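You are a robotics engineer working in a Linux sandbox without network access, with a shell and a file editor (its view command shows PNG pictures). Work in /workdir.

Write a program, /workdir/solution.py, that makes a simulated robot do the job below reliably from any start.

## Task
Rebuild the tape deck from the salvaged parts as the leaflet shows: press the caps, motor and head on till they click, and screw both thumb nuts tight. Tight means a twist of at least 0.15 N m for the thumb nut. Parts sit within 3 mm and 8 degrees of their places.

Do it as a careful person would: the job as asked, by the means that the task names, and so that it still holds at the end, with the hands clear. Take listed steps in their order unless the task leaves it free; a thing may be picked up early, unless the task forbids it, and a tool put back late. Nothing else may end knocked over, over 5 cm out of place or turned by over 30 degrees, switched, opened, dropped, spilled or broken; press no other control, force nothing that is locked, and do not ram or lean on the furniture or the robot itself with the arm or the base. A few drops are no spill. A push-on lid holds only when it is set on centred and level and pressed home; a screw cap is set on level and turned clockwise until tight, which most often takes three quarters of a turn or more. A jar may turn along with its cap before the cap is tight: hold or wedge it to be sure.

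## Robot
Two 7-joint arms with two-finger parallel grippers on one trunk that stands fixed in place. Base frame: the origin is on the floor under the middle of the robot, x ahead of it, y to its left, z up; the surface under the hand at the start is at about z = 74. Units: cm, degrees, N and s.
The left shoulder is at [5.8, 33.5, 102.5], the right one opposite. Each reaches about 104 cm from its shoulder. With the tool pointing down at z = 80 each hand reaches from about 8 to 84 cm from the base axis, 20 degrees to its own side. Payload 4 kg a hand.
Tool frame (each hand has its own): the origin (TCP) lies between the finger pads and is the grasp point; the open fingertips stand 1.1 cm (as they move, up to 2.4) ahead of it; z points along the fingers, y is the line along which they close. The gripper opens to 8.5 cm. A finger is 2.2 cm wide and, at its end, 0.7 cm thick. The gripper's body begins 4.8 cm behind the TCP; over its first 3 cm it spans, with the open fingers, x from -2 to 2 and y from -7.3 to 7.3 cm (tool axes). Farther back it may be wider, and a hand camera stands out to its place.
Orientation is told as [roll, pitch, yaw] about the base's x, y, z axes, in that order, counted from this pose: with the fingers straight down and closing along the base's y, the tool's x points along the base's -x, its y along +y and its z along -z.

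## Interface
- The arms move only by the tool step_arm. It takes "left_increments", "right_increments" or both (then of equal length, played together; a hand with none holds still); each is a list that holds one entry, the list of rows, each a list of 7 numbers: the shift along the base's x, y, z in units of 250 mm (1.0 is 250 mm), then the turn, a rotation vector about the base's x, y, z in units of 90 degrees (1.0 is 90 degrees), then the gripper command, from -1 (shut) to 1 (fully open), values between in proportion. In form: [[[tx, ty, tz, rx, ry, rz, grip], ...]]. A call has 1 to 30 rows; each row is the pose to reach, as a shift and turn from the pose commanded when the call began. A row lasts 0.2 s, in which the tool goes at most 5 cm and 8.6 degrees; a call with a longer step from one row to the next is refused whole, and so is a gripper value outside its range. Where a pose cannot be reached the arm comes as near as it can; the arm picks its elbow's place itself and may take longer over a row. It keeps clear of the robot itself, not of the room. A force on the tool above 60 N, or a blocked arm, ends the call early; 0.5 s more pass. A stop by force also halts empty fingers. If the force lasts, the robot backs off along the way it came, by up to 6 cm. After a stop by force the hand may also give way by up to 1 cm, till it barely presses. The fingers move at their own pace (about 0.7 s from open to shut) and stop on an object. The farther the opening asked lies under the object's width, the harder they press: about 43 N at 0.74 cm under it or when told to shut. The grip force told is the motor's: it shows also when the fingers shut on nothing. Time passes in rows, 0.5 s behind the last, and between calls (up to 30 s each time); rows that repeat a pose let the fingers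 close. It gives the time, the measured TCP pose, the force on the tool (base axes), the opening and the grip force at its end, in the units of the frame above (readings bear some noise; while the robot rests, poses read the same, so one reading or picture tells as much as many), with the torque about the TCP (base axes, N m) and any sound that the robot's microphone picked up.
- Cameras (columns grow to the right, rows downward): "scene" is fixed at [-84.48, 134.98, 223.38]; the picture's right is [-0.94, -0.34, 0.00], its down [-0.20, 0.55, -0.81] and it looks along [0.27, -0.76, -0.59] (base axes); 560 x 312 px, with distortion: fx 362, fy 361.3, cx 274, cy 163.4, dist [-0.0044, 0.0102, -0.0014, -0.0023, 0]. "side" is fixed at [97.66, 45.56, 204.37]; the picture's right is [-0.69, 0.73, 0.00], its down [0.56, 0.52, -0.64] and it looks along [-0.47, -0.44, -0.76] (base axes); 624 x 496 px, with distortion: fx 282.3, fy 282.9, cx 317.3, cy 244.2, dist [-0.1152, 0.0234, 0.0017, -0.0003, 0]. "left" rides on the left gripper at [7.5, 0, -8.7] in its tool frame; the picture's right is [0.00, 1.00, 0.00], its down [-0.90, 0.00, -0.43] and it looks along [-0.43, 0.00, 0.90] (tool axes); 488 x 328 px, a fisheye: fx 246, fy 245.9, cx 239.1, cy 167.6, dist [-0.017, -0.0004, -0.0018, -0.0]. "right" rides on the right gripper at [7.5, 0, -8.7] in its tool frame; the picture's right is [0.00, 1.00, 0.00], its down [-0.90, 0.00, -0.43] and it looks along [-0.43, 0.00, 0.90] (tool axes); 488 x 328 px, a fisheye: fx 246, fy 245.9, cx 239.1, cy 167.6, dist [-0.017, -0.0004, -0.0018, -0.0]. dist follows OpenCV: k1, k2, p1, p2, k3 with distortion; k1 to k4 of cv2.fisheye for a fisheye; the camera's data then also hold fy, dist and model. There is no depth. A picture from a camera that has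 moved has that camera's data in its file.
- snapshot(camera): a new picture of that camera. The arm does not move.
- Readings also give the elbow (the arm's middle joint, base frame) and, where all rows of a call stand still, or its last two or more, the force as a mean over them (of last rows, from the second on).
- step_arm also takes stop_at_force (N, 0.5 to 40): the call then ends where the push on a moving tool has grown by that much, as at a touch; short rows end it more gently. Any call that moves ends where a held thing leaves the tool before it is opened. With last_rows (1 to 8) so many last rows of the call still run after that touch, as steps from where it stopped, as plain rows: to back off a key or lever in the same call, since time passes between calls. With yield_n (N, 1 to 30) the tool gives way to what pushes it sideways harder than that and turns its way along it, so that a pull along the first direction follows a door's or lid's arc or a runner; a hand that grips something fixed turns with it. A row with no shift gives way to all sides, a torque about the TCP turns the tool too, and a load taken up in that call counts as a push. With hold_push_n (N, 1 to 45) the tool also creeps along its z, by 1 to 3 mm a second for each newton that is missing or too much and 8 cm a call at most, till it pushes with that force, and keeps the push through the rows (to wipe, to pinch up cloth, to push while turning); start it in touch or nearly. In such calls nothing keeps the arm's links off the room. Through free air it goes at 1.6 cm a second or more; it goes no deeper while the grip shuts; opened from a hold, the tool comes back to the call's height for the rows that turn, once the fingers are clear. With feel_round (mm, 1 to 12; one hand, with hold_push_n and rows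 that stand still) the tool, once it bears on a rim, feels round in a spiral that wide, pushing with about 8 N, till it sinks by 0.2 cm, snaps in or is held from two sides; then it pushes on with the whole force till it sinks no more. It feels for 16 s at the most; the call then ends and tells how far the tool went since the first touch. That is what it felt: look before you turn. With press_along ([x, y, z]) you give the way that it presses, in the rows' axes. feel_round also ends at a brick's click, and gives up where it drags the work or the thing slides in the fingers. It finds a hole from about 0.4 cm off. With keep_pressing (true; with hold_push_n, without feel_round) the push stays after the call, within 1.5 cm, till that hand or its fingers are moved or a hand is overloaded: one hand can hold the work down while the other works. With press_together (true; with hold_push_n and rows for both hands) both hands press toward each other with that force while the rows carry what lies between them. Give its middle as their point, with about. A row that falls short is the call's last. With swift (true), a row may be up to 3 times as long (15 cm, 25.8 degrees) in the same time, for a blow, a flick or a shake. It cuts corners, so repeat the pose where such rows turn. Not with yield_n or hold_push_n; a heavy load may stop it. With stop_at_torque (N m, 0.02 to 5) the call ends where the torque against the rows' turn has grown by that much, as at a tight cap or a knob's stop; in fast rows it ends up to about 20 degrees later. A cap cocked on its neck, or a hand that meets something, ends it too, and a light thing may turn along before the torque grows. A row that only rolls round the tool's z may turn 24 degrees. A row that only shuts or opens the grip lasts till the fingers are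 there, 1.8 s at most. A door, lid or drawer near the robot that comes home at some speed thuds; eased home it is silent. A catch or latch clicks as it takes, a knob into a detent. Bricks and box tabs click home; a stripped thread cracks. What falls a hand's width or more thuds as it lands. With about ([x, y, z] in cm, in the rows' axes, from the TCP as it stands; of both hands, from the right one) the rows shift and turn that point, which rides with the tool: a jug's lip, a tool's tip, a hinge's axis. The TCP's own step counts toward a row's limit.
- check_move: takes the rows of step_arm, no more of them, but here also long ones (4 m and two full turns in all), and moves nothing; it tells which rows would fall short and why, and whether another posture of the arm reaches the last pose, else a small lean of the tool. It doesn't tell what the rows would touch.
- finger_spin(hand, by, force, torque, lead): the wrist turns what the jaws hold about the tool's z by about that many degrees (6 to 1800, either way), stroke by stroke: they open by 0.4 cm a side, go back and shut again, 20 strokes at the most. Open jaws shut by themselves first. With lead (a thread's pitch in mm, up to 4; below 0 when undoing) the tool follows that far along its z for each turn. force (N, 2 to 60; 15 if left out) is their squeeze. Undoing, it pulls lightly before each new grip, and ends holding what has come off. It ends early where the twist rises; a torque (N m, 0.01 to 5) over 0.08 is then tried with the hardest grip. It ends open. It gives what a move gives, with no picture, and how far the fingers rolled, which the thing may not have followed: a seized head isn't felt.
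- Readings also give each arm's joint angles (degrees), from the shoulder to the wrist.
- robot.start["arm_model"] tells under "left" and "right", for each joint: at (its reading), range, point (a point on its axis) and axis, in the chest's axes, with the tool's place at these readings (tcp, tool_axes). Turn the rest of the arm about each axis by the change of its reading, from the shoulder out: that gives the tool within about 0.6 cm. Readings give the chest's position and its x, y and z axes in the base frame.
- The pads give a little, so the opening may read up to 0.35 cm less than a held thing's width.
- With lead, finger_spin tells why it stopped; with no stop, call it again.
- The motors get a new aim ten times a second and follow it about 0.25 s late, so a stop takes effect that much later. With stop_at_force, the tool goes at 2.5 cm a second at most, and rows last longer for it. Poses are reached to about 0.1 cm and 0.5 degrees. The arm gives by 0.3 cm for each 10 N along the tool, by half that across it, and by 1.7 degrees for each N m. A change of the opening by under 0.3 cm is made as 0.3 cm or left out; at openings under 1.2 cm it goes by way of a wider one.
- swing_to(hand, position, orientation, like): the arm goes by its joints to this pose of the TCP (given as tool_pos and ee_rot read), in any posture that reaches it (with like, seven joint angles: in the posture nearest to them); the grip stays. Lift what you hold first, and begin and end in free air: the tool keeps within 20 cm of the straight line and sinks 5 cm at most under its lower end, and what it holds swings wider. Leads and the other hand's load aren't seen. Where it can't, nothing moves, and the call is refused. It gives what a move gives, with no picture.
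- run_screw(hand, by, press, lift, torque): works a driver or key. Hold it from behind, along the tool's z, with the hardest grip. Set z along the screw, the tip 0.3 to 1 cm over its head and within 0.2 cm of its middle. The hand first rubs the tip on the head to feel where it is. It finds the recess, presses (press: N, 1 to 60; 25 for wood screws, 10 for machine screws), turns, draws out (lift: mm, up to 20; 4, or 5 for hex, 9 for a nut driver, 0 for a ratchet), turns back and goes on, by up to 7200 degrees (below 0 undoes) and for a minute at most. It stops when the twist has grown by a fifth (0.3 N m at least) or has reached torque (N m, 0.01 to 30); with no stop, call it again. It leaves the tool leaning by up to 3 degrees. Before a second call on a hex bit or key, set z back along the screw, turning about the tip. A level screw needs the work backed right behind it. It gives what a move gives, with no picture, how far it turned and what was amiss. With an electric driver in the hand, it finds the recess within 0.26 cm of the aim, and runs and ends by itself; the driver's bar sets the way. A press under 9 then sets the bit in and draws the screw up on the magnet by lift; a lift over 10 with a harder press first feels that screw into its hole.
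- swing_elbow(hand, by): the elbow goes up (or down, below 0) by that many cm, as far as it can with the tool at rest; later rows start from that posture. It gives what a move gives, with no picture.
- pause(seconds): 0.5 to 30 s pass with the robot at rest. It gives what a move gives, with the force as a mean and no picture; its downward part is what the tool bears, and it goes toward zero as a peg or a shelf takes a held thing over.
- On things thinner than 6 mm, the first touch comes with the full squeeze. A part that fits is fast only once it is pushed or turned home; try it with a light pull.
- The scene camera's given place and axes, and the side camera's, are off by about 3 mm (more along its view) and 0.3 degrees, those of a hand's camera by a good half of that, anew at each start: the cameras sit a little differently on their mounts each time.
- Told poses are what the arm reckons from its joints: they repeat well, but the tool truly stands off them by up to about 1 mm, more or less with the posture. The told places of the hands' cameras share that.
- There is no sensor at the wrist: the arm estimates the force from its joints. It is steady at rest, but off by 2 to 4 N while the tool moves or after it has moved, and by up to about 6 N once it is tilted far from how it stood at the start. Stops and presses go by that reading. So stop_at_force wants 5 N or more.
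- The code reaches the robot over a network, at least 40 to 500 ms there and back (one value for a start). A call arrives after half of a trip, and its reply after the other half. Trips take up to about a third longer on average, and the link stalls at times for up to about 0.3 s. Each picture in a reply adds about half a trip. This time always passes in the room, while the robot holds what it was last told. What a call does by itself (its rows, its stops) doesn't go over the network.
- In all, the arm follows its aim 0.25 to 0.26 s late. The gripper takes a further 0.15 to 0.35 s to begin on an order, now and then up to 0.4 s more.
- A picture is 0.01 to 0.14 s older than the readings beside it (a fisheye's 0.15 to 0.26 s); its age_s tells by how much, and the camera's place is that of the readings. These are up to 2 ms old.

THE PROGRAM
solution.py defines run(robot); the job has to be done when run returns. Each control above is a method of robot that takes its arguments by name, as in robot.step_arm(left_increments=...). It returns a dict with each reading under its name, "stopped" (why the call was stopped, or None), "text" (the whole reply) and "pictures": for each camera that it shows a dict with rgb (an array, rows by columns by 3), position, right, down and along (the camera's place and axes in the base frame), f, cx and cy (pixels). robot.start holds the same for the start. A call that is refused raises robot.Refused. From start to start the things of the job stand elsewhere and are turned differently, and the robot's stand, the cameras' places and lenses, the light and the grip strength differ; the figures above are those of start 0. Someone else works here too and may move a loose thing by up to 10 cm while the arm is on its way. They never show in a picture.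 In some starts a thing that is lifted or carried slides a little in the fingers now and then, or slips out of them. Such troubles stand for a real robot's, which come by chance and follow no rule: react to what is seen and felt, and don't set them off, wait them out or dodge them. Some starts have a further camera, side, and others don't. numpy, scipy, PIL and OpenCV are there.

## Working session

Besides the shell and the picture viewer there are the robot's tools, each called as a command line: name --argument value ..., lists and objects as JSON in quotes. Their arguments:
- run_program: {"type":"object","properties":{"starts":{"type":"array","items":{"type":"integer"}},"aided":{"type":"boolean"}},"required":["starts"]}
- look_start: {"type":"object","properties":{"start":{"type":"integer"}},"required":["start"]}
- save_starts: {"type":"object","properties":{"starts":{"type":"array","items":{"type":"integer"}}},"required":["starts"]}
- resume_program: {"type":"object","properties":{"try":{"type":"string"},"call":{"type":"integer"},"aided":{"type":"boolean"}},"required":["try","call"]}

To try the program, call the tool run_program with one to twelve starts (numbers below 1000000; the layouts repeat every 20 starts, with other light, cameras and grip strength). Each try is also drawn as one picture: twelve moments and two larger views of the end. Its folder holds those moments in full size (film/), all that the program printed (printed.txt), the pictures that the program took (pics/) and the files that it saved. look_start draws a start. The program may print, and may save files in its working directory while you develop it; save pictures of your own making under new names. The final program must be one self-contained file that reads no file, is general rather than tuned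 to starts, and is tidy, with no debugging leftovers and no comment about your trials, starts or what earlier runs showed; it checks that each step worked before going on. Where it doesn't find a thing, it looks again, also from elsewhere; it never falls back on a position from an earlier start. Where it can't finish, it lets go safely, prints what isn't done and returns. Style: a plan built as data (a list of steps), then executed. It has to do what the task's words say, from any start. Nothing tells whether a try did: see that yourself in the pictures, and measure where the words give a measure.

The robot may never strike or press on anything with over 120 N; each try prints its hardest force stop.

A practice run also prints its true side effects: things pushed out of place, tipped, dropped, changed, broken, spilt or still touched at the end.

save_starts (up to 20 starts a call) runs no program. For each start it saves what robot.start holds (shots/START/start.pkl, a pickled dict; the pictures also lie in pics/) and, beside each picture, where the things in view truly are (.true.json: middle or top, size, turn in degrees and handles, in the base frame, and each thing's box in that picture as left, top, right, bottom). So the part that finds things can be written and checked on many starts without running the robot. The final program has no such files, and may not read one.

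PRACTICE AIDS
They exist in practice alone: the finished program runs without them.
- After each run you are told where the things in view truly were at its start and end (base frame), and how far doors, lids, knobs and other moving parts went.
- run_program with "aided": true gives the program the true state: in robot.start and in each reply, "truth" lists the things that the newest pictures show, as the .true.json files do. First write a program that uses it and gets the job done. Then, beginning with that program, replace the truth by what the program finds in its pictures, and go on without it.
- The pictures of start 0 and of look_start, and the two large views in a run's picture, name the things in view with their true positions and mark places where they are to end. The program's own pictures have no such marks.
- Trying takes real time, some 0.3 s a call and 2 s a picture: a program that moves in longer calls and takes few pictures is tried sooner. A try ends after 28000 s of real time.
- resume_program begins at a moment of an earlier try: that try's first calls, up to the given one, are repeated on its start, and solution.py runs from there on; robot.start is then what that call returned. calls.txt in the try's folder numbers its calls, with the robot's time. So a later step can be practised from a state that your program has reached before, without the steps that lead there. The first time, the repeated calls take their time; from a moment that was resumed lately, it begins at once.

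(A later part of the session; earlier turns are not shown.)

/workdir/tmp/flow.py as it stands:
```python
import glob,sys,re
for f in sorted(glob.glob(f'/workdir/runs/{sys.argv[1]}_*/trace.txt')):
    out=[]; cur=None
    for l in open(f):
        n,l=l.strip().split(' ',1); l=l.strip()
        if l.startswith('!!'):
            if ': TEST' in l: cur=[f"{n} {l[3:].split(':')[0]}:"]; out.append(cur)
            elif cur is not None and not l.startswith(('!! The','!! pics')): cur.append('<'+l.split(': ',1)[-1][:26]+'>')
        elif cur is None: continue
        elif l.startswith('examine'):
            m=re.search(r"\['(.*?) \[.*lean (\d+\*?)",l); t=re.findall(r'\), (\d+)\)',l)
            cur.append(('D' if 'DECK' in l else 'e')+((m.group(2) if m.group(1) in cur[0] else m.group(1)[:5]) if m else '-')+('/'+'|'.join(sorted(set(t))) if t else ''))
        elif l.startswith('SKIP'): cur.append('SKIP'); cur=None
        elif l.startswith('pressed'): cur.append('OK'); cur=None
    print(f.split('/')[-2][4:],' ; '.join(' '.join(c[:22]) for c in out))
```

```bash
cd /workdir; grep -E 'brace|BRACE|drag|LOGGER' runs/026_*/trace.txt | sed 's/runs.026_start//; s/.trace.txt//' | cut -c1-230 | head -170
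```

```text
84:338    drag motor [56.61 27.8  75.28] left [57.62 27.44 78.88] (-180, 0) [-3.2  0.   0. ]
84:744    drag guide roller [ 58.61 -19.95  74.78] right [ 58.61 -19.41  77.84] (-90, 0) [-0.  -3.2  0. ]
84:1104 plan cross brace at [72.45 29.04 75.83] lean 0: left final pick (-90, 0) held [0.   0.   2.11] open 3.5 put (-90, 0) [58.    0.01 82.73] cruise 86.7 0.1s
84:1108 plan cross brace at [72.45 29.03 75.83] lean 0: left final pick (-90, 0) held [0.   0.   2.11] open 3.5 put (-90, 0) [58.    0.01 82.73] cruise 86.7 0.0s
84:1116 !! cross brace: TEST
84:1127    examine BRACE at [62.5   9.17 74.03]: ['cross brace [64.33  9.7  78.01] lean 6* yaw 60'] truth {((72.5, 29.0, 75.8), -90.0, 0), ((63.4, 10.9, 84.9), -90.0, 0), ((72.3, 29.0, 85.0), -90.0, 0), ((72.3, 29.0, 75.8), -90.0,
84:1127 plan cross brace at [64.33  9.7  78.01] lean 6: right stage pick (-120, 15) held [-5.74 -0.    0.31] open 3.1 put (-120, 21) [ 69.63 -27.94  76.88] cruise 86.4 2.5s
84:1133 plan cross brace at [64.33  9.7  78.01] lean 6: right stage pick (-120, 15) held [-5.74 -0.    0.31] open 3.1 put (-120, 21) [ 69.63 -27.94  76.88] cruise 86.4 2.5s
84:1156    examine BRACE at [ 67.04 -32.54  75.16]: ['cross brace [ 68.81 -32.82  74.43] lean 0 yaw 59'] truth {((64.6, 10.1, 85.1), -120.0, 89), ((67.3, -32.1, 75.0), -120.0, 90), ((67.2, -32.1, 75.6), -120.0, 90), ((64.6, 10.2, 
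84:1159 plan cross brace at [ 68.69 -32.96  74.43] lean 0: right final pick (-121, 0) held [0.   0.   2.61] open 3.5 put (-90, 0) [58.    0.01 83.23] cruise 87.2 0.1s
84:1164 plan cross brace at [ 68.66 -32.96  74.43] lean 0: right final pick (-121, 0) held [0.   0.   2.61] open 3.5 put (-90, 0) [58.    0.01 83.23] cruise 87.2 0.0s
84:1172 !! cross brace: TEST
84:1183    examine BRACE at [ 64.14 -19.17  74.03]: ['cross brace [ 61.66 -18.93  76.74] lean 8* yaw 74'] truth {((68.7, -32.9, 85.1), -121.0, 180), ((68.6, -32.9, 74.4), -121.0, 180), ((64.8, -21.1, 84.9), -108.0, 180), ((61.7, -
84:1183 plan cross brace at [ 61.66 -18.93  76.74] lean 8: right stage pick (-106, 0) held [0.05 0.   2.11] open 3.6 put (-106, -8) [ 67.06 -32.27  76.75] cruise 81.9 0.1s
84:1187 plan cross brace at [ 61.66 -18.93  76.74] lean 8: right stage pick (-106, 0) held [0.05 0.   2.11] open 3.6 put (-106, -8) [ 67.06 -32.27  76.75] cruise 81.9 0.1s
84:1210    examine BRACE at [ 66.95 -32.45  75.01]: ['cross brace [ 68.42 -32.88  74.43] lean 0 yaw 75'] truth {((61.7, -19.2, 76.9), -106.0, 45)} 21s
84:1213 plan cross brace at [ 68.41 -33.07  74.43] lean 0: right final pick (75, 0) held [0.   0.   2.61] open 3.5 put (90, 0) [58.    0.01 83.23] cruise 87.2 0.1s
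84:1218 plan cross brace at [ 68.36 -33.16  74.43] lean 0: right final pick (75, 0) held [0.   0.   2.61] open 3.5 put (90, 0) [58.    0.01 83.23] cruise 87.2 0.1s
84:1228 !! cross brace: TEST
84:1239    examine BRACE at [ 67.12 -29.21  74.03]: ['cross brace [ 67.29 -29.66  74.43] lean 0 yaw 78'] truth set() 23s
84:1242 plan cross brace at [ 67.27 -29.71  74.43] lean 0: right final pick (-102, 0) held [0.   0.   2.61] open 3.5 put (-90, 0) [58.    0.01 83.23] cruise 87.2 0.1s
84:1247 plan cross brace at [ 67.31 -29.48  74.43] lean 0: right final pick (-103, 0) held [0.   0.   2.61] open 3.5 put (-90, 0) [58.    0.01 83.23] cruise 87.2 0.1s
84:1321    drag thumb nut [ 47.96 -40.64  74.77] right [ 47.42 -40.64  77.92] (0, 0) [3.2 0.  0. ]
85:224    drag idler gear [42.43 24.25 75.2 ] right [41.93 24.3  79.47] (-15, 0) [ 3.09 -0.83  0.  ]
85:672    drag audio head [ 45.89 -12.85  74.81] left [ 45.37 -12.71  77.97] (-15, 0) [ 3.09 -0.83  0.  ]
85:935 plan cross brace at [57.53 33.94 75.82] lean 0: left final pick (-90, 0) held [0.   0.   2.11] open 3.5 put (-90, 0) [43.13  4.91 82.72] cruise 86.7 0.0s
85:939 plan cross brace at [57.55 34.1  75.82] lean 0: left final pick (-90, 0) held [0.   0.   2.11] open 3.5 put (-90, 0) [43.13  4.91 82.72] cruise 86.7 0.0s
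85:947 !! cross brace: TEST
85:958    examine BRACE at [46.52 11.45 74.01]: ['cross brace [44.69 13.8  77.92] lean 3* yaw 94'] truth {((57.6, 34.0, 75.8), -90.0, 0), ((47.3, 13.1, 84.9), -90.0, 0), ((57.5, 34.0, 75.8), -90.0, 0), ((44.8, 13.9, 78.2), -87.0, 
85:958 plan cross brace at [44.69 13.8  77.92] lean 3: right stage pick (94, 0) held [6.01 0.   1.7 ] open 2.9 put (94, -3) [ 51.75 -31.68  76.68] cruise 86.2 2.7s
85:964 plan cross brace at [44.69 13.8  77.92] lean 3: right stage pick (94, 0) held [6.01 0.   1.7 ] open 2.9 put (94, -3) [ 51.75 -31.68  76.68] cruise 86.2 3.1s
85:971 !! cross brace: it slipped out of the fingers
85:983    examine BRACE at [ 51.25 -35.44  74.01]: ['cross brace [ 50.92 -30.09  74.96] lean 0* yaw 94'] truth {((44.6, 14.0, 85.0), -86.0, 90), ((44.0, 14.1, 85.1), -87.0, 89), ((45.1, 13.8, 78.1), -85.0, 90), ((44.8, 13.9, 78.2)
85:983 plan cross brace at [ 50.92 -30.09  74.96] lean 0: right stage pick (-86, 0) held [-0.    0.    2.06] open 2.4 put (-86, 0) [ 52.13 -37.59  76.63] cruise 78.6 0.0s
85:987 plan cross brace at [ 50.92 -30.09  74.96] lean 0: right stage pick (-86, 0) held [-0.    0.    2.06] open 2.4 put (-86, 0) [ 52.13 -37.59  76.63] cruise 78.6 0.0s
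85:1010    examine BRACE at [ 52.17 -37.61  74.98]: ['cross brace [ 53.64 -37.34  74.42] lean 0 yaw 94'] truth {((52.0, -37.3, 75.8), -86.0, 90), ((50.9, -29.9, 75.0), -86.0, 90), ((50.8, -29.9, 77.0), -86.0, 90), ((50.8, -29.9, 7
85:1013 plan cross brace at [ 53.67 -37.42  74.42] lean 0: right final pick (94, 0) held [0.   0.   2.61] open 3.5 put (90, 0) [43.13  4.91 83.22] cruise 87.2 0.1s
85:1018 plan cross brace at [ 53.67 -37.43  74.42] lean 0: right final pick (94, 0) held [0.   0.   2.61] open 3.5 put (90, 0) [43.13  4.91 83.22] cruise 87.2 0.1s
85:1026 !! cross brace: TEST
85:1037    examine BRACE at [ 51.49 -28.81  74.01]: ['cross brace [ 51.47 -29.55  74.42] lean 0 yaw 94'] truth {((51.8, -30.7, 84.9), -86.0, 1), ((53.6, -37.2, 85.0), -86.0, 1), ((51.4, -29.6, 74.4), -86.0, 0), ((53.6, -37.3, 74.4
85:1040 plan cross brace at [ 51.49 -29.65  74.42] lean 0: right final pick (94, 0) held [0.   0.   2.61] open 3.5 put (90, 0) [43.13  4.91 83.22] cruise 87.2 0.1s
85:1045 plan cross brace at [ 51.48 -29.63  74.42] lean 0: right final pick (94, 0) held [0.   0.   2.61] open 3.5 put (90, 0) [43.13  4.91 83.22] cruise 87.2 0.1s
85:1053 !! cross brace: TEST
85:1068    examine BRACE at [44.14  0.59 74.01]: ['cross brace [46.51 -0.07 77.7 ] lean 0* yaw 89'] truth {((46.3, 0.0, 77.6), -91.0, 90), ((51.4, -29.6, 74.4), -86.0, 0), ((51.4, -29.6, 85.1), -86.0, 0), ((44.5, -1.2, 84.9), -89.
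85:1068 plan cross brace at [46.51 -0.07 77.7 ] lean 0: right stage pick (-91, 0) held [10.   -0.    1.97] open 2.5 put (-91, 0) [ 52.01 -47.57  76.64] cruise 82.8 4.1s
85:1072 plan cross brace at [46.51 -0.07 77.7 ] lean 0: right stage pick (-91, 0) held [10.   -0.    1.97] open 2.5 put (-91, 0) [ 52.01 -47.57  76.64] cruise 82.8 4.2s
85:1095    examine BRACE at [ 52.25 -37.6   75.05]: ['cross brace [ 52.92 -37.81  74.95] lean 0* yaw 93'] truth {((46.5, 0.0, 81.0), -91.0, 90), ((52.0, -37.6, 75.6), -90.0, 90), ((52.9, -37.6, 75.0), -87.0, 90), ((52.0, -37.6, 75
85:1095 plan cross brace at [ 52.92 -37.81  74.95] lean 0: right stage pick (-87, 0) held [-0.    0.    2.05] open 2.4 put (-87, 0) [ 52.13 -37.59  76.63] cruise 78.6 0.0s
85:1099 plan cross brace at [ 52.92 -37.81  74.95] lean 0: right stage pick (-87, 0) held [-0.    0.    2.05] open 2.4 put (-87, 0) [ 52.13 -37.59  76.63] cruise 78.6 0.0s
85:1123    examine BRACE at [ 52.16 -37.52  74.94]: ['cross brace [ 53.6  -37.25  74.42] lean 0 yaw 94'] truth {((52.1, -37.5, 77.1), -87.0, 90), ((52.9, -37.6, 75.0), -87.0, 90), ((52.7, -37.6, 75.0), -86.0, 90), ((53.5, -37.3, 7
85:1126 plan cross brace at [ 53.6  -37.35  74.42] lean 0: right final pick (94, 0) held [0.   0.   2.61] open 3.5 put (90, 0) [43.13  4.91 83.22] cruise 87.2 0.1s
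85:1131 plan cross brace at [ 53.57 -37.32  74.42] lean 0: right final pick (94, 0) held [0.   0.   2.61] open 3.5 put (90, 0) [43.13  4.91 83.22] cruise 87.2 0.1s
85:1226    drag thumb nut [60.7  15.33 74.76] left [60.19 15.19 77.9 ] (15, 0) [3.09 0.83 0.  ]
86:856 plan cross brace at [72.6  29.07 75.82] lean 0: left final pick (-90, 0) held [0.   0.   2.11] open 3.5 put (-90, 0) [58.11  0.07 82.72] cruise 86.7 0.1s
86:860 plan cross brace at [72.55 29.06 75.82] lean 0: left final pick (-90, 0) held [0.   0.   2.11] open 3.5 put (-90, 0) [58.11  0.07 82.72] cruise 86.7 0.0s
86:868 !! cross brace: TEST
86:881    examine BRACE at [58.27  0.19 74.01]: ['cross brace [60.01  2.87 78.56] lean 4* yaw 91'] truth {((59.0, 1.9, 84.9), -90.0, 1), ((59.9, 2.5, 78.8), -89.0, 168), ((72.5, 29.0, 85.0), -90.0, 0), ((72.5, 29.0, 75.8), -90.0, 
86:881 plan cross brace at [60.01  2.87 78.56] lean 4: right stage pick (-89, 30) held [1.61 0.   3.58] open 3.6 put (-89, 26) [ 62.15 -42.96  76.85] cruise 87.4 2.2s
86:885 plan cross brace at [60.01  2.87 78.56] lean 4: right stage pick (-89, 30) held [1.61 0.   3.58] open 3.6 put (-89, 26) [ 62.15 -42.96  76.85] cruise 87.4 2.1s
86:908    examine BRACE at [ 62.06 -39.96  74.54]: ['cross brace [ 62.19 -40.09  74.42] lean 0 yaw 91'] truth {((62.1, -40.4, 85.5), -88.0, 177), ((62.1, -40.3, 74.8), -89.0, 178), ((60.0, 2.4, 85.5), -88.0, 174), ((62.2, -40.3, 7
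86:911 plan cross brace at [ 62.22 -40.27  74.42] lean 0: right final pick (91, 0) held [0.   0.   2.61] open 3.5 put (90, 0) [58.11  0.07 83.22] cruise 87.2 0.1s
86:916 plan cross brace at [ 62.21 -40.24  74.42] lean 0: right final pick (91, 0) held [0.   0.   2.61] open 3.5 put (90, 0) [58.11  0.07 83.22] cruise 87.2 0.1s
86:925 !! cross brace: TEST
86:936    examine BRACE at [ 61.69 -34.09  74.01]: ['cross brace [ 61.78 -35.31  74.42] lean 0 yaw 91'] truth {((61.8, -36.2, 85.0), -89.0, 179), ((62.3, -40.3, 74.4), -89.0, 180), ((62.3, -40.3, 85.1), -89.0, 180)} 22s
86:939 plan cross brace at [ 61.86 -35.19  74.42] lean 0: right final pick (91, 0) held [0.   0.   2.61] open 3.5 put (90, 0) [58.11  0.07 83.22] cruise 87.2 0.1s
86:944 plan cross brace at [ 61.84 -35.23  74.42] lean 0: right final pick (90, 0) held [0.   0.   2.61] open 3.5 put (90, 0) [58.11  0.07 83.22] cruise 87.2 0.1s
86:954 !! cross brace: TEST
86:969    examine BRACE at [58.13  1.   74.01]: ['cross brace [58.07  0.35 81.16] lean 1* yaw 90'] truth {((58.2, -1.0, 85.0), -90.0, 179), ((61.9, -35.3, 74.4), -89.0, 180), ((58.0, 0.1, 81.0), -90.0, 180), ((62.0, -35.4, 85.1), 
86:969 plan cross brace at [58.07  0.35 81.16] lean 1: right stage pick (-90, 0) held [-0.01 -0.    2.65] open 3.5 put (-90, 1) [ 64.61 -39.98  76.68] cruise 86.9 0.1s
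86:973 plan cross brace at [58.07  0.35 81.16] lean 1: right stage pick (-90, 0) held [-0.01 -0.    2.65] open 3.5 put (-90, 1) [ 64.61 -39.98  76.68] cruise 86.9 0.2s
86:994    examine BRACE at [ 64.69 -39.92  74.55]: ['cross brace [ 64.75 -40.06  74.42] lean 0 yaw 90'] truth {((64.7, -40.3, 84.5), -90.0, 178), ((64.7, -40.2, 74.4), -90.0, 180), ((58.1, 0.0, 84.4), -90.0, 179), ((64.7, -40.1, 7
86:997 plan cross brace at [ 64.8  -40.14  74.42] lean 0: right final pick (90, 0) held [0.   0.   2.61] open 3.5 put (90, 0) [58.11  0.07 83.22] cruise 87.2 0.1s
86:1002 plan cross brace at [ 64.73 -40.2   74.42] lean 0: right final pick (90, 0) held [0.   0.   2.61] open 3.5 put (90, 0) [58.11  0.07 83.22] cruise 87.2 0.1s
87:579    drag reel cap [ 47.16 -11.89  77.39] left [ 46.9  -12.35  80.54] (60, 0) [1.6  2.77 0.  ]
87:832    drag motor [ 47.3  -27.5   75.24] right [ 47.33 -27.71  78.85] (-180, 0) [3.2 0.  0. ]
87:1135    drag audio head [46.64 -2.6  77.39] left [46.64 -2.06 80.55] (-90, 0) [-0.  -3.2  0. ]
87:1391    drag guide roller [ 49.57 -27.71  74.74] right [ 49.7 -27.2  77.8] (-105, 0) [-0.83 -3.09  0.  ]
87:1604    drag upper drum [ 66.48 -13.2   74.79] right [ 66.24 -13.34  77.84] (-150, 20) [-2.77 -1.6   0.  ]
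87:1758 plan cross brace at [57.57 18.9  75.8 ] lean 0: left final pick (-90, 0) held [0.   0.   2.11] open 3.5 put (-90, 0) [ 43.1  -10.11  82.7 ] cruise 86.7 0.0s
87:1762 plan cross brace at [57.56 18.9  75.8 ] lean 0: left final pick (-90, 0) held [0.   0.   2.11] open 3.5 put (-90, 0) [ 43.1  -10.11  82.7 ] cruise 86.7 0.0s
87:1770 !! cross brace: TEST
87:1781    examine BRACE at [54.8  13.2  73.99]: ['cross brace [53.19 13.46 76.15] lean 6* yaw 95'] truth set() 20s
87:1781 plan cross brace at [53.19 13.46 76.15] lean 6: right stage pick (95, 0) held [ 0.04 -0.    2.61] open 3.5 put (95, -6) [ 47.11 -55.33  76.69] cruise 87.4 0.6s
87:1787 plan cross brace at [53.19 13.46 76.15] lean 6: right stage pick (95, 0) held [ 0.04 -0.    2.61] open 3.5 put (95, -6) [ 47.11 -55.33  76.69] cruise 87.4 0.6s
87:1807    examine BRACE at [ 47.12 -55.19  74.57]: ['cross brace [ 47.09 -55.2   74.4 ] lean 0 yaw 95'] truth set() 21s
87:1810 plan cross brace at [ 47.12 -54.9   74.4 ] lean 0: right final pick (-85, 0) held [0.   0.   2.61] open 3.5 put (-90, 0) [ 43.1  -10.11  83.2 ] cruise 87.2 0.1s
87:1815 plan cross brace at [ 47.07 -54.84  74.4 ] lean 0: right final pick (-85, 0) held [0.   0.   2.61] open 3.5 put (-90, 0) [ 43.1  -10.11  83.2 ] cruise 87.2 0.1s
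87:1825 !! cross brace: TEST
87:1836    examine BRACE at [ 43.49 -14.88  73.99]: ['cross brace [ 45.89 -18.61  77.38] lean 1* yaw 78'] truth set() 21s
87:1836 plan cross brace at [ 45.89 -18.61  77.38] lean 1: right stage pick (-102, 0) held [7.99 0.   2.58] open 3.6 put (-102, 1) [ 45.47 -62.98  76.61] cruise 86.6 0.9s
87:1840 plan cross brace at [ 45.89 -18.61  77.38] lean 1: right stage pick (-102, 0) held [7.99 0.   2.58] open 3.6 put (-102, 1) [ 45.47 -62.98  76.61] cruise 86.6 0.8s
87:1843 !! cross brace: the fingers did not close on it
87:1855    examine BRACE at [ 45.89 -18.61  73.99]: ['cross brace [ 45.65 -18.8   77.4 ] lean 3* yaw 89'] truth set() 20s
87:1855 plan cross brace at [ 45.65 -18.8   77.4 ] lean 3: right stage pick (89, 0) held [-6.01 -0.    2.09] open 3.6 put (89, 3) [ 47.   -60.99  76.65] cruise 82.6 0.8s
87:1859 plan cross brace at [ 45.65 -18.8   77.4 ] lean 3: right stage pick (89, 0) held [-6.01 -0.    2.09] open 3.6 put (89, 3) [ 47.   -60.99  76.65] cruise 82.6 0.5s
87:1882    examine BRACE at [ 47.26 -55.07  74.61]: ['cross brace [ 47.05 -55.01  74.4 ] lean 0 yaw 89'] truth set() 19s
87:1885 plan cross brace at [ 47.03 -55.05  74.4 ] lean 0: right final pick (89, 0) held [0.   0.   2.61] open 3.5 put (90, 0) [ 43.1  -10.11  83.2 ] cruise 87.2 0.1s
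87:1890 plan cross brace at [ 47.04 -55.06  74.4 ] lean 0: right final pick (89, 0) held [0.   0.   2.61] open 3.5 put (90, 0) [ 43.1  -10.11  83.2 ] cruise 87.2 0.1s
87:1898 !! cross brace: TEST
87:1909    examine BRACE at [ 43.8  -18.23  73.99]: ['cross brace [ 45.93 -19.03  77.43] lean 0* yaw 78'] truth set() 21s
87:1909 plan cross brace at [ 45.93 -19.03  77.43] lean 0: right stage pick (78, 0) held [-8.    0.    2.12] open 3.6 put (78, 0) [ 45.46 -62.92  76.6 ] cruise 84.1 1.2s
87:1913 plan cross brace at [ 45.93 -19.03  77.43] lean 0: right stage pick (78, 0) held [-8.    0.    2.12] open 3.6 put (78, 0) [ 45.46 -62.92  76.6 ] cruise 84.1 0.9s
87:1917 !! cross brace: it has shifted in the fingers
87:1940    examine BRACE at [ 47.19 -55.12  74.89]: ['cross brace [ 47.96 -55.22  74.4 ] lean 0 yaw 76'] truth set() 21s
87:1943 plan cross brace at [ 47.88 -55.43  74.4 ] lean 0: right final pick (-105, 0) held [0.   0.   2.61] open 3.5 put (-90, 0) [ 43.1  -10.11  83.2 ] cruise 87.2 0.1s
87:1948 plan cross brace at [ 47.86 -55.38  74.4 ] lean 0: right final pick (-105, 0) held [0.   0.   2.61] open 3.5 put (-90, 0) [ 43.1  -10.11  83.2 ] cruise 87.2 0.1s
88:789    drag lower drum [ 53.86 -23.31  75.74] right [ 51.38 -22.41  79.8 ] (-45, 0) [ 2.26 -2.26  0.  ]
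88:1071 plan cross brace at [67.64 23.95 75.79] lean 0: left final pick (90, 0) held [0.   0.   2.11] open 3.5 put (90, 0) [53.15 -5.04 82.69] cruise 86.7 0.1s
88:1075 plan cross brace at [67.6  23.86 75.79] lean 0: left final pick (90, 0) held [0.   0.   2.11] open 3.5 put (90, 0) [53.15 -5.04 82.69] cruise 86.7 0.0s
88:1085 !! cross brace: TEST
88:1096    examine BRACE at [63.   14.44 73.99]: ['cross brace [65.75 13.86 74.39] lean 0 yaw 128'] truth {((67.5, 24.0, 75.8), -90.0, 0), ((67.5, 24.0, 85.0), -90.0, 0), ((63.7, 16.4, 84.9), -90.0, 1), ((67.6, 24.0, 75.8), -90.0,
88:1099 plan cross brace at [65.77 13.9  74.39] lean 0: left final pick (128, 0) held [0.   0.   2.61] open 2.9 put (90, 0) [53.15 -5.04 83.19] cruise 87.2 0.1s
88:1104 plan cross brace at [65.76 13.89 74.39] lean 0: left final pick (128, 0) held [0.   0.   2.61] open 2.9 put (90, 0) [53.15 -5.04 83.19] cruise 87.2 0.1s
88:1113 !! cross brace: TEST
88:1124    examine BRACE at [63.13  9.72 73.99]: ['cross brace [64.81 11.34 75.43] lean 5* yaw 124'] truth {((65.7, 14.1, 74.4), -51.0, 0), ((64.1, 11.5, 84.9), -60.0, 0), ((65.6, 14.0, 74.4), -52.0, 0), ((64.6, 11.5, 75.5), -56.0
88:1124 plan cross brace at [64.81 11.34 75.43] lean 5: NONE 0.2s
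88:1127 plan cross brace at [64.81 11.34 75.43] lean 5: NONE 0.2s
88:1127    drag cross brace [64.81 11.34 75.43] left [71.85  1.15 79.16] (90, 20) [0.  3.2 0. ]
88:1133 !! cross brace: no hand could take it where it lay
88:1146    examine BRACE at [64.81 12.94 73.99]: ['cross brace [65.38 14.34 74.94] lean 0* yaw 119'] truth {((64.6, 11.5, 75.7), -57.0, 2), ((64.6, 11.5, 75.5), -56.0, 5), ((65.2, 13.4, 75.9), -58.0, 11), ((65.3, 14.4, 75.0), -61.
88:1146 plan cross brace at [65.38 14.34 74.94] lean 0: NONE 0.4s
88:1149 plan cross brace at [65.38 14.34 74.94] lean 0: NONE 0.4s
88:1149    drag cross brace [65.38 14.34 74.94] left [65.11 14.81 78.38] (-60, 0) [ 1.6  -2.77  0.  ]
88:1155 !! cross brace: no hand could take it where it lay
88:1167    examine BRACE at [66.18 12.96 73.99]: ['cross brace [66.85 11.92 74.39] lean 0 yaw 123'] truth {((65.3, 14.4, 75.0), -61.0, 44), ((66.8, 11.9, 74.4), -57.0, 0), ((65.3, 14.3, 74.4), -57.0, 0)} 22s
88:1170 plan cross brace at [66.92 11.84 74.39] lean 0: left final pick (123, 0) held [ 0.7  -0.    2.61] open 2.9 put (90, 0) [53.15 -4.34 83.19] cruise 87.2 0.1s
88:1175 plan cross brace at [66.95 11.85 74.39] lean 0: left final pick (123, 0) held [ 0.7  -0.    2.61] open 2.9 put (90, 0) [53.15 -4.34 83.19] cruise 87.2 0.1s
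88:1183 !! cross brace: TEST
88:1196    examine BRACE at [55.94 -1.77 73.99]: ['cross brace [55.75 -1.61 77.85] lean 1* yaw 93'] truth {((66.9, 12.0, 74.4), -57.0, 0), ((55.5, -1.4, 78.3), -87.0, 78), ((66.8, 11.9, 74.4), -57.0, 0), ((66.9, 12.0, 85.0), -57.0
88:1196 plan cross brace at [55.75 -1.61 77.85] lean 1: right stage pick (-87, 0) held [ 0.01 -0.    3.29] open 1.9 put (-87, -1) [ 57.15 -47.49  77.29] cruise 87.7 3.7s
88:1200 plan cross brace at [55.75 -1.61 77.85] lean 1: right stage pick (-87, 0) held [ 0.01 -0.    3.29] open 1.9 put (-87, -1) [ 57.15 -47.49  77.29] cruise 87.7 3.5s
88:1223    examine BRACE at [ 57.27 -47.48  74.57]: ['cross brace [ 58.84 -47.39  74.39] lean 0 yaw 93'] truth {((55.8, -1.4, 85.3), -87.0, 91), ((57.2, -47.3, 75.6), -87.0, 91), ((55.7, -1.4, 78.3), -87.0, 90), ((57.2, -47.3, 75.
88:1226 plan cross brace at [ 58.84 -47.27  74.39] lean 0: right final pick (93, 0) held [0.   0.   2.61] open 3.5 put (90, 0) [53.15 -5.04 83.19] cruise 87.2 0.1s
88:1231 plan cross brace at [ 58.83 -47.36  74.39] lean 0: right final pick (93, 0) held [0.   0.   2.61] open 3.5 put (90, 0) [53.15 -5.04 83.19] cruise 87.2 0.1s
89:408    drag motor [36.14 -0.47 75.25] left [36.46  0.62 78.85] (-105, 0) [-0.83 -3.09  0.  ]
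89:945 plan cross brace at [64.79 28.68 74.4 ] lean 0: NONE 0.6s
89:952 plan cross brace at [64.77 28.45 74.4 ] lean 0: NONE 0.6s
89:952    drag cross brace [64.68 28.65 74.4 ] left [64.17 28.79 77.19] (-15, 0) [ 3.09 -0.83  0.  ]
89:958 !! cross brace: no hand could take it where it lay
89:970    examine BRACE at [64.77 28.45 74.4 ]: ['cross brace [68.37 27.63 74.4 ] lean 0 yaw 67'] truth {((65.1, 28.6, 75.4), -102.0, 4), ((68.4, 27.6, 74.4), -113.0, 0), ((65.1, 28.6, 75.3), -102.0, 4), ((68.1, 27.7, 75.3), -114.
89:973 plan cross brace at [68.31 27.56 74.4 ] lean 0: left final pick (67, 0) held [0.   0.   2.61] open 3.5 put (90, 0) [48.02 -0.02 83.2 ] cruise 87.2 0.1s
89:978 plan cross brace at [68.27 27.57 74.4 ] lean 0: left final pick (67, 0) held [0.   0.   2.61] open 3.5 put (90, 0) [48.02 -0.02 83.2 ] cruise 87.2 0.1s
89:987 !! cross brace: TEST
89:998    examine BRACE at [63.76 21.39 74.  ]: ['cross brace [66.03 21.85 74.4 ] lean 0 yaw 82'] truth {((66.1, 21.8, 74.4), -98.0, 0), ((68.4, 27.6, 74.4), -113.0, 0), ((65.0, 23.0, 85.0), -108.0, 0), ((68.4, 27.6, 85.0), -113.0
89:1001 plan cross brace at [66.05 21.81 74.4 ] lean 0: NONE 1.2s
89:1001    drag cross brace [66.05 21.81 74.4 ] left [65.52 21.81 77.19] (90, 0) [3.2 0.  0. ]
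89:1007 !! cross brace: no hand could take it where it lay
89:1019    examine BRACE at [67.65 21.81 74.4 ]: ['cross brace [68.88 21.53 74.4 ] lean 0 yaw 80'] truth {((66.1, 21.8, 74.4), -98.0, 0), ((69.0, 21.8, 74.4), -100.0, 0)} 22s
89:1022 plan cross brace at [68.93 21.79 74.4 ] lean 0: left final pick (-100, 0) held [0.   0.   2.61] open 3.5 put (-90, 0) [48.02 -0.02 83.2 ] cruise 87.2 0.1s
89:1027 plan cross brace at [68.94 21.88 74.4 ] lean 0: left final pick (-100, 0) held [0.   0.   2.61] open 3.5 put (-90, 0) [48.02 -0.02 83.2 ] cruise 87.2 0.1s
89:1035 !! cross brace: TEST
89:1046    examine BRACE at [56.55  8.84 74.  ]: ['cross brace [54.74 11.06 77.8 ] lean 16* yaw 74'] truth {((69.0, 21.8, 74.4), -100.0, 0), ((57.9, 10.2, 84.9), -94.0, 0), ((69.0, 21.8, 85.1), -100.0, 1), ((54.9, 11.3, 78.0), -10
89:1046 plan cross brace at [54.74 11.06 77.8 ] lean 16: right stage pick (-106, 0) held [-3.96  0.    1.71] open 3.6 put (-106, 16) [ 52.96 -41.79  76.81] cruise 88.1 1.1s
89:1052 plan cross brace at [54.74 11.06 77.8 ] lean 16: right stage pick (-106, 0) held [-3.96  0.    1.71] open 3.6 put (-106, 16) [ 52.96 -41.79  76.81] cruise 88.1 1.2s
89:1072    examine BRACE at [ 51.97 -44.98  74.4 ]: ['cross brace [ 51.92 -44.92  74.4 ] lean 0 yaw 74'] truth {((54.7, 11.5, 86.9), -107.0, 16), ((51.9, -44.6, 75.4), -107.0, 1), ((51.9, -44.8, 86.0), -107.0, 0), ((52.0, -44.7, 7
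89:1075 plan cross brace at [ 51.97 -44.75  74.4 ] lean 0: right final pick (74, 0) held [0.   0.   2.61] open 3.5 put (90, 0) [48.02 -0.02 83.2 ] cruise 87.2 0.1s
89:1080 plan cross brace at [ 51.98 -44.74  74.4 ] lean 0: right final pick (74, 0) held [0.   0.   2.61] open 3.5 put (90, 0) [48.02 -0.02 83.2 ] cruise 87.2 0.1s
89:1089 !! cross brace: TEST
89:1100    examine BRACE at [ 49.93 -23.43  74.  ]: ['cross brace [ 50.05 -23.72  75.76] lean 6* yaw 82'] truth {((51.8, -44.7, 74.4), -106.0, 0), ((50.0, -23.9, 75.8), -98.0, 6), ((51.8, -44.7, 84.9), -106.0, 0), ((52.0, -44.7, 7
89:1100 plan cross brace at [ 50.05 -23.72  75.76] lean 6: right stage pick (-98, 0) held [0.05 0.   2.65] open 3.5 put (-98, -6) [ 52.05 -44.76  76.71] cruise 81.5 0.1s
89:1104 plan cross brace at [ 50.05 -23.72  75.76] lean 6: right stage pick (-98, 0) held [0.05 0.   2.65] open 3.5 put (-98, -6) [ 52.05 -44.76  76.71] cruise 81.5 0.1s
89:1124    examine BRACE at [ 52.11 -45.02  74.4 ]: ['cross brace [ 51.83 -45.11  74.4 ] lean 0 yaw 82'] truth {((51.9, -45.1, 79.2), -99.0, 0), ((51.9, -45.2, 75.3), -99.0, 0), ((50.0, -23.9, 75.8), -98.0, 6), ((51.8, -45.1, 74.4
89:1127 plan cross brace at [ 51.89 -45.16  74.4 ] lean 0: right final pick (82, 0) held [0.   0.   2.61] open 3.5 put (90, 0) [48.02 -0.02 83.2 ] cruise 87.2 0.1s
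89:1132 plan cross brace at [ 51.89 -45.16  74.4 ] lean 0: right final pick (82, 0) held [0.   0.   2.61] open 3.5 put (90, 0) [48.02 -0.02 83.2 ] cruise 87.2 0.1s
90:395    drag cam gear [54.91  7.84 78.51] left [55.61  7.84 82.18] (-165, 0) [-3.09 -0.83  0.  ]
90:818 plan cross brace at [72.41 33.89 75.74] lean 0: left final pick (90, 0) held [0.   0.   2.11] open 3.5 put (90, 0) [57.93  4.94 82.64] cruise 86.6 0.0s
90:822 plan cross brace at [72.4  33.89 75.74] lean 0: left final pick (90, 0) held [0.   0.   2.11] open 3.5 put (90, 0) [57.93  4.94 82.64] cruise 86.6 0.0s
90:832 !! cross brace: TEST
90:843    examine BRACE at [59.3   7.68 73.93]: ['cross brace [61.13  9.13 77.88] lean 1* yaw 98'] truth {((72.5, 34.0, 75.8), -90.0, 0), ((60.9, 9.1, 78.2), -82.0, 67), ((72.5, 33.9, 85.1), -90.0, 0), ((60.3, 9.6, 85.0), -90.0, 0
90:843 plan cross brace at [61.13  9.13 77.88] lean 1: right stage pick (98, -15) held [0.09 0.   3.05] open 1.7 put (98, -14) [ 69.52 -43.17  76.93] cruise 84.0 3.4s
```

```bash
cd /workdir; python3 tmp/flow.py 026 | fold -w 240; echo; sed -n '/^857 /,/SKIP/p' runs/026_start88/trace.txt | cut -c1-200 | head -60
```

```text
start84 178 reel table: e0/0 OK ; 559 pinch roller: e90/90 e0 OK ; 646 guide roller: e0/0 e0/180 OK ; 724 guide roller: e90/90 <no hand could take it wher> e90/90 e0/180 OK ; 888 upper drum: D8*/9 e0/0 OK ; 989 drum cap: e90/87 e90/90 e0/0 
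OK ; 1116 cross brace: e6* e0 ; 1172 cross brace: e8* e0 ; 1228 cross brace: e0 OK
start85 90 idler gear: e0/0 D0*/0 e0/0 OK ; 203 idler gear: e120/120 <no hand could take it wher> e120/120 e0/0 OK ; 343 reel table: e132*/0|125 e128/128 e0/0 OK ; 650 audio head: e90/90 <no hand could take it wher> e90/90 e0/0 OK ; 947 cro
ss brace: e3* <it slipped out of the fing> e0* e0 ; 1026 cross brace: e0 ; 1053 cross brace: e0* e0* e0 OK ; 1379 thumb nut: e34* e0 OK
start86 104 idler gear: e0/0 D0*/0 e0/0 OK ; 460 cam gear: e0/0 OK ; 675 guide roller: D0*/0 e0/0 OK ; 868 cross brace: e4* e0 ; 925 cross brace: e0 ; 954 cross brace: e1* e0 OK
start87 104 idler gear: e0/0 D0*/0 e0/0 OK ; 243 reel table: e0/0 D0*/0 e0/0 OK ; 384 reel cap: e0/0 e-/90 D-/90 e-/90 e0/90 OK ; 810 motor: e90/90 <no hand could take it wher> e90/90 e90/90 e0/0 OK ; 982 flywheel: e43*/44 e0/0 OK ; 1100 au
dio head: D90*/90 <no hand could take it wher> D90*/90 e90/90 e90/90 e0/0 OK ; 1334 guide roller: e0/0 e90/90 OK ; 1483 lower drum: e0 OK ; 1555 upper drum: D- e180 <no hand could take it wher> e180 e90 e0 OK ; 1770 cross brace: e6* e0 ; 18
25 cross brace: e1* <the fingers did not close > e3* e0 ; 1898 cross brace: e0* <it has shifted in the fing> e0 OK ; 1982 thumb nut: e0 e0 OK
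start88 118 idler gear: e120/120 e0/0 OK ; 489 guide roller: e0/0 D90*/90 e90/0|90 e90/0|90 e0/0 OK ; 654 guide roller: e90/90 e90/90 e0/0 OK ; 768 lower drum: e19*/20 <no hand could take it wher> e0/0 OK ; 857 upper drum: D- D- D- SKIP ; 1
085 cross brace: e0 ; 1113 cross brace: e5* <no hand could take it wher> e0* <no hand could take it wher> e0 ; 1183 cross brace: e1* e0 OK ; 1267 thumb nut: e0 e33* OK
start89 137 reel table: e0/0 e0/0 OK ; 260 reel cap: D0*/0 e0/0 OK ; 987 cross brace: e0 <no hand could take it wher> e0 ; 1035 cross brace: e16* e0 ; 1089 cross brace: e6* e0 OK ; 1168 thumb nut: e0 e90 OK
start90 182 reel table: e0/0 OK ; 360 cam gear: D26*/27 <no hand could take it wher> e41*/38 e0/0 OK ; 767 drum cap: e0/0 OK ; 832 cross brace: e1* e0 ; 888 cross brace: e0* <it slipped out of the fing> e0* e0 ; 970 cross brace: e6* e0 <it 
slipped out of the fing> e0 OK ; 1102 thumb nut: e0 D- D- D- OK
start91 91 idler gear: e0/0 e0/0 OK ; 211 reel table: e0/0 OK ; 416 flywheel: D180* e180/180 e90/90 e90/90 e0/0 OK ; 801 guide roller: D90*/90 SKIP ; 851 lower drum: e0/0 OK ; 967 cross brace: e0 ; 994 cross brace: e10* <the arm fell short>
 <the arm fell short> e0* e0 ; 1088 cross brace: e3* e0 OK

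857 !! upper drum: TEST
861    look_at [ 50.25 -18.88  73.99] () [ 51.89 -21.79  90.98]
891    examine DECK upper drum at [60.15  1.56 76.99]: [] truth set() 53s
897    look_at [50.25 -9.88 73.99] () [ 47.34 -11.49  91.02]
900    look_at [ 50.25 -27.88  73.99] () [ 47.38 -29.45  90.99]
903    look_at [ 41.25 -18.88  73.99] () [ 38.32 -20.54  90.98]
906    look_at [ 59.25 -18.88  73.99] () [ 56.32 -20.58  91.06]
933    examine DECK upper drum at [60.75 -8.04 78.19]: [] truth set() 59s
937    look_at [ 81.64 -31.6   75.19] (8,) [ 79.64 -35.04  82.2 ]
943    look_at [43.15  8.96 73.99] (17,) [46.02 10.57 90.98]
946    look_at [61.15  8.96 73.99] (17,) [63.96 10.54 90.95]
949    look_at [43.16 22.96 73.99] (17,) [46.04 24.61 90.98]
952    look_at [61.16 22.96 73.99] (17,) [64.02 24.54 91.01]
955    look_at [79.16 22.96 73.99] (17,) [71.29 24.56 90.96]
958    look_at [43.16 36.96 73.99] (17,) [40.28 38.6  91.01]
961    look_at [61.16 36.96 73.99] (17,) [58.22 38.61 91.08]
964    look_at [79.16 36.96 73.99] (17,) [71.29 38.59 91.03]
967    look_at [43.15 -5.04 73.99] (17,) [40.37 -3.46 90.91]
970    look_at [61.15 -5.04 73.99] (17,) [58.28 -3.38 91.01]
975    look_at [ 43.15 -19.04  73.99] (17,) [ 44.8  -16.24  90.96]
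978    look_at [ 61.15 -19.04  73.99] (17,) [ 62.8  -16.07  91.11]
981    look_at [ 43.15 -33.04  73.99] (17,) [ 44.87 -30.08  90.91]
984    look_at [ 61.15 -33.04  73.99] (17,) [ 62.78 -30.18  90.98]
987    look_at [ 79.15 -33.04  73.99] (17,) [ 75.79 -33.07  91.04]
990    look_at [ 43.15 -47.04  73.99] (17,) [ 39.84 -47.04  90.99]
993    look_at [ 61.15 -47.04  73.99] (17,) [ 57.86 -47.01  91.05]
996    look_at [ 79.15 -47.04  73.99] (17,) [ 70.88 -47.1   90.99]
999    look_at [ 43.14 -61.04  73.99] (17,) [ 39.83 -60.97  90.9 ]
1002    look_at [ 61.14 -61.04  73.99] (17,) [ 57.86 -61.14  91.08]
1005    look_at [ 79.14 -61.04  73.99] (17,) [ 68.99 -60.98  87.99]
1034    examine DECK upper drum at [61.65 -7.74 76.99]: [] truth set() 45s
1034 SKIP upper drum it was not found
```

```bash
cd /workdir; awk '$1>1130' runs/026_start90/trace.txt | cut -c1-220 | head -90; echo ------; awk '$1>790 && $1<840' runs/026_start91/trace.txt | cut -c1-220
```

```text
1151    examine DECK thumb nut at [74.48 22.98 76.13]: [] truth set() 4s
1155    look_at [63.5   7.96 73.93] () [61.88  5.15 90.94]
1160    look_at [ 63.5  -10.04  73.93] () [ 60.2  -10.03  90.98]
1163    look_at [54.5  -1.04 73.93] () [51.18 -1.08 90.83]
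1166    look_at [72.5  -1.04 73.93] () [64.66 -2.7  91.01]
1197    examine DECK thumb nut at [49.58 22.91 76.13]: [] truth set() 3s
1201    look_at [82.05 15.1  75.13] (8,) [78.12 15.12 82.15]
1208    look_at [ 84.99 -27.7   75.13] (8,) [ 74.47 -28.04  83.15]
1215    look_at [47.89 18.91 73.93] (17,) [50.78 20.57 90.9 ]
1218    look_at [65.89 18.96 73.93] (17,) [68.75 20.63 90.94]
1221    look_at [83.89 19.   73.93] (17,) [78.83 27.83 87.81]
1224    look_at [47.86 32.91 73.93] (17,) [46.23 35.8  90.96]
1227    look_at [65.86 32.96 73.93] (17,) [64.2  35.88 90.93]
1230    look_at [83.86 33.   73.93] (17,) [75.03 38.08 87.9 ]
1233    look_at [47.82 46.91 73.93] (17,) [45.   48.57 90.94]
1236    look_at [65.82 46.96 73.93] (17,) [62.94 48.55 91.05]
1239    look_at [83.82 47.   73.93] (17,) [75.01 52.11 87.96]
1242    look_at [47.93  4.91 73.93] (17,) [45.1   6.52 90.93]
1245    look_at [65.93  4.96 73.93] (17,) [63.13  6.57 91.01]
1248    look_at [47.96 -9.09 73.93] (17,) [45.13 -7.46 90.92]
1253    look_at [65.96 -9.04 73.93] (17,) [ 63.12 -10.71  90.92]
1256    look_at [ 48.   -23.09  73.93] (17,) [ 45.12 -24.8   90.85]
1259    look_at [ 66.   -23.04  73.93] (17,) [ 63.13 -24.7   90.98]
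1262    look_at [ 48.03 -37.09  73.93] (17,) [ 45.17 -38.75  90.92]
1265    look_at [ 66.03 -37.04  73.93] (17,) [ 63.18 -38.71  91.02]
1268    look_at [ 84.03 -37.    73.93] (17,) [ 75.23 -42.04  87.99]
1271    look_at [ 48.07 -51.09  73.93] (17,) [ 45.2  -52.75  90.94]
1274    look_at [ 66.07 -51.04  73.93] (17,) [ 63.23 -52.7   90.94]
1277    look_at [ 84.07 -51.    73.93] (17,) [ 73.91 -51.02  87.96]
1309    examine DECK thumb nut at [51.09 21.12 76.93]: [] truth set() 3s
1309 plan thumb nut at [ 49.29 -17.6   74.69] lean 0: left final pick (-120, 0) held [0.   0.   2.73] open 4.0 put (-120, 0) [57.9  16.73 84.06] cruise 87.3 0.2s
1314 plan thumb nut at [ 49.29 -17.6   74.69] lean 0: left final pick (-120, 0) held [0.   0.   2.73] open 4.0 put (-120, 0) [57.9  16.73 84.06] cruise 87.3 0.2s
1323    in hand [0.08 0.08 2.7 ] from [0.09 0.11 2.7 ] w 2.49
1328    seated d=[-0.11  0.02  0.58] F=[ 0.8 -0.6  1.4] 
1329    # finger_spin None ['fingers rolled: 1000.0', 'strokes: 6']
1330    # finger_spin None ['fingers rolled: 890.0', 'strokes: 6']
1331    # finger_spin the twist at the wrist rose to the torque asked for ['fingers rolled: 245.0', 'strokes: 4', 'stopped: the twist at the wrist rose to the torque asked for']
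1337    pressed proud=0.01 
1341    look_at [63.5  -1.04 73.93] () [61.85  1.81 90.99]
1368    examine DECK thumb nut at [54.4  17.53 82.93]: [] truth set() 2s
1371    look_at [63.5   7.96 73.93] () [61.9   5.17 90.95]
1376    look_at [ 63.5  -10.04  73.93] () [ 60.22 -10.12  90.92]
1379    look_at [54.5  -1.04 73.93] () [51.23 -0.99 90.91]
1382    look_at [72.5  -1.04 73.93] () [64.58 -2.68 90.9 ]
1411    examine DECK thumb nut at [52.59 19.62 78.13]: [] truth set() 3s
1414    look_at [81.12 15.02 75.13] (8,) [77.23 15.02 82.09]
1421    look_at [ 84.99 -27.7   75.13] (8,) [ 74.42 -27.95  83.19]
1428    look_at [47.89 18.91 73.93] (17,) [50.76 20.56 90.94]
1431    look_at [65.89 18.96 73.93] (17,) [68.68 20.62 90.95]
1434    look_at [83.89 19.   73.93] (17,) [78.79 27.8  88.04]
1437    look_at [47.86 32.91 73.93] (17,) [46.19 35.8  90.89]
1440    look_at [65.86 32.96 73.93] (17,) [64.16 35.83 90.97]
1443    look_at [83.86 33.   73.93] (17,) [75.05 38.12 87.91]
1446    look_at [47.82 46.91 73.93] (17,) [45.   48.52 90.94]
1449    look_at [65.82 46.96 73.93] (17,) [62.94 48.6  90.97]
1452    look_at [83.82 47.   73.93] (17,) [74.94 52.13 87.88]
1455    look_at [47.93  4.91 73.93] (17,) [45.08  6.58 90.86]
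1458    look_at [65.93  4.96 73.93] (17,) [63.03  6.55 91.  ]
1461    look_at [47.96 -9.09 73.93] (17,) [45.18 -7.37 90.82]
1466    look_at [65.96 -9.04 73.93] (17,) [ 63.08 -10.68  90.85]
1469    look_at [ 48.   -23.09  73.93] (17,) [ 45.23 -24.7   90.86]
1472    look_at [ 66.   -23.04  73.93] (17,) [ 63.16 -24.65  90.92]
1475    look_at [ 48.03 -37.09  73.93] (17,) [ 45.23 -38.77  90.86]
1478    look_at [ 66.03 -37.04  73.93] (17,) [ 63.15 -38.66  90.94]
1481    look_at [ 84.03 -37.    73.93] (17,) [ 75.3  -42.11  88.04]
1484    look_at [ 48.07 -51.09  73.93] (17,) [ 45.25 -52.77  90.93]
1487    look_at [ 66.07 -51.04  73.93] (17,) [ 63.19 -52.69  91.03]
1490    look_at [ 84.07 -51.    73.93] (17,) [ 73.88 -51.04  87.85]
1521    examine DECK thumb nut at [72.69 21.17 76.93]: [] truth set() 3s
1521 SKIP thumb nut it was not found
1524 !! The tape deck is rebuilt.
1524 !! pics 278 cpu 399 real 2679
------
791 plan guide roller at [ 52.31 -32.59  75.18] lean 0: right final pick (-45, 0) held [0.   0.   2.67] open 3.0 put (-45, 0) [58.72  0.37 79.24] cruise 83.9 0.8s
801 !! guide roller: TEST
806    look_at [56.93 -6.52 73.97] () [58.57 -9.26 90.86]
833    examine DECK guide roller at [55.13 -4.43 78.17]: ['guide roller [55.27 -4.64 77.32] lean 90*'] truth {((55.4, -4.8, 77.3), 90)} 17s
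836    look_at [55.27 -4.64 77.32] (8,) [54.97 -5.16 85.37]
836    drag guide roller [55.31 -4.76 77.32] NONE
836 SKIP guide roller no hand can take it
836 plan lower drum at [ 56.44 -16.93  74.88] lean 0: right final pick (-120, 0) held [0.   0.   2.27] open 6.9 put (-120, 0) [61.32  5.67 78.84] cruise 85.4 0.1s
```

```bash
cd /workdir; awk '$1>1090 && $1<1152' runs/026_start90/trace.txt | cut -c1-220; cat tmp/dev.py | head -60; ls runs/026_start90 runs/026_start90/pics | head -20
```

```text
1093 plan thumb nut at [ 46.8  -10.11  74.69] lean 0: left final pick (105, 0) held [0.   0.   2.73] open 4.0 put (105, 0) [57.9  16.73 84.06] cruise 87.3 0.2s
1102 !! thumb nut: TEST
1116    examine thumb nut at [ 49.27 -17.58  74.69]: ['thumb nut [ 49.29 -17.6   74.69] lean 0'] truth set() 1s
1120    look_at [63.5  -1.04 73.93] () [61.84 -3.92 91.01]
1151    examine DECK thumb nut at [74.48 22.98 76.13]: [] truth set() 4s
import sys,pickle,glob,json,time
src=''.join(open(f).read() for f in sorted(glob.glob('/workdir/src/p[0-9]_*.py')))
import os
if not os.path.exists('/workdir/tmp/_all.py') or open('/workdir/tmp/_all.py').read()!=src: open('/workdir/tmp/_all.py','w').write(src)
from _all import *
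np.set_printoptions(precision=2,suppress=True,linewidth=170)
DOWN=np.diag([-1.,1,-1])
def toolpose(r,h): return Pose(np.array(r[h+'_tool_pos'],float),Rotation.from_euler('xyz',r[h+'_ee_rot'],degrees=True).as_matrix()@DOWN)
def load8(s):
    log,T=pickle.load(open(f'/workdir/runs/008_start{s}/log.pkl','rb')); cams={}; V=[]
    for tag,h,r,c in log:
        cam=cams.setdefault(h,None) or cams.__setitem__(h,Camera(c)) or cams[h]
        v=View(cam,c,np.zeros(3),toolpose(r,h),r[h+'_width']); v.tag=tag; v.h=h; V.append(v)
    for h,cam in cams.items(): cam.tint=bench_tint([v for v in V if v.h==h and v.tag=='survey'],74)
    return V,T
def save(name,rgb,gain=1): cv2.imwrite('/workdir/tmp/'+name+'.png',np.clip(np.asarray(rgb,float)[:,:,::-1]*gain,0,255).astype(np.uint8))
def grid(ims,n,name='v0',gain=1):
    ims=list(ims)
    while len(ims)%n: ims.append(ims[0]*0)
    save(name,np.vstack([np.hstack(ims[i:i+n]) for i in range(0,len(ims),n)]),gain)
NAME={'idler gear':IDLER,'reel table':REEL,'reel cap':REEL_CAP,'loading motor':MOTOR,'cam gear':CAM,'capstan flywheel':FLYWHEEL,'audio head':HEAD,'pinch roller':PINCH,'guide roller':GUIDE,'lower drum':LOWER_DRUM,'upper drum':UPPER_DRUM,'drum cap':DRUM_CAP,'cross brace':BRACE,'thumb nut':NUT}
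def truepose(t):
    k=NAME[t['name']]; R=turn(UP,t['yaw'])@turn(Y,t['tilt']); c=np.array(t['centre'],float)
    if t['tilt']==90 and c[2]<76: c[2]=74+k.radius
    if t['tilt']==0 and t['foot_top_z'][0]==74: c[2]=74+k.length/2
    return k,Pose(c-R[:,2]*k.length/2,R)
def calib8(s):
    V,T=load8(s); C=np.array([t for t in T if t['name']=='cross brace'][0]['centre'])-[10.5,29,-.8]; D={}
    for h in ('left','right'):
        vs=[v for v in V if v.h==h and (v.tag=='cal' or v.tag=='survey')]
        D[h]=calibrate([(v,find_marks(v,match_plate(v,Pose(C))[1])) for v in vs],Pose(C),.03)
    return V,T,D,C
def overlay(v,solids,centre,half=3.5,size=240,label='',gain=1.4):
    u=v.pixels(centre); r=half*246/np.linalg.norm(centre-v.eye); g=np.linspace(r,-r,size)
    U,W=np.meshgrid(u[0]+g,u[1]+g); U=U.astype(np.float32); W=W.astype(np.float32)
    im=np.clip(cv2.remap(v.rgb,U,W,cv2.INTER_CUBIC)*gain,0,255)
    f=cast(v.eye,cv2.remap(v.rays(),U,W,cv2.INTER_LINEAR),solids).faces; e=(f!=np.roll(f,1,0))|(f!=np.roll(f,1,1)); e&=((np.indices(e.shape)//2).sum(0)%3==0)
    im[e]=(255,0,255); im=np.ascontiguousarray(im.astype(np.uint8)); cv2.putText(im,label,(3,12),0,.42,(255,255,0),1); return im

class Rec:
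    """Replay helper: views of a recorded run with the final calibration."""
    def __init__(s,run):
        s.dir=f'/workdir/runs/{run}'; s.R=R=pickle.load(open(s.dir+'/rec.pkl','rb'))
        class Rb: start=R['start']
        s.arms={h:Arm(Rb,h) for h in ('left','right')}
        for h,a in s.arms.items(): a.camera.mount,a.camera.tint,a.offset=R['cams'][h]
        s.deck=Pose(*R['deck']); s.level=R['level']; s.views={}
        for h,a in s.arms.items(): v=a.view(R['start']['pictures'][h]); v.h=h; v.truth=R['start'].get('truth'); s.views[-1-(h=='left')]=v
        for n,(k,kw,L) in enumerate(R['calls'],1):
            if k=='snapshot':
                h=kw['camera']; v=s.arms[h].view(L['pictures'][h]); v.h=h; v.truth=L.get('truth'); s.views[n]=v
            elif 'left_tool_pos' in L:
                for a in s.arms.values(): a.reply=L
    def bench(s):
        B=Bench(); B.level=s.level; B.deck=s.deck; B.fixed=placed(CHASSIS,s.deck); B.map.room=s.R['room'].astype(np.float32); B.map.inland=s.R['inland'].astype(np.float32); return B
def calls(r,a,b):
    for n in range(a,b+1):
        k,kw,L=r.R['calls'][n-1]
        if k=='snapshot': print(n,'snap',kw['camera']); continue
        h=kw.get('hand') or ('left' if 'left_increments' in kw else 'right')
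runs/026_start90:
calls.txt
film
film.png
pics
printed.txt
rec.pkl
solution.py
trace.txt

runs/026_start90/pics:
000_left.json
000_left.png
000_right.json
000_right.png
000_scene.json
000_scene.png
000_side.json
000_side.png
006_left.json
```

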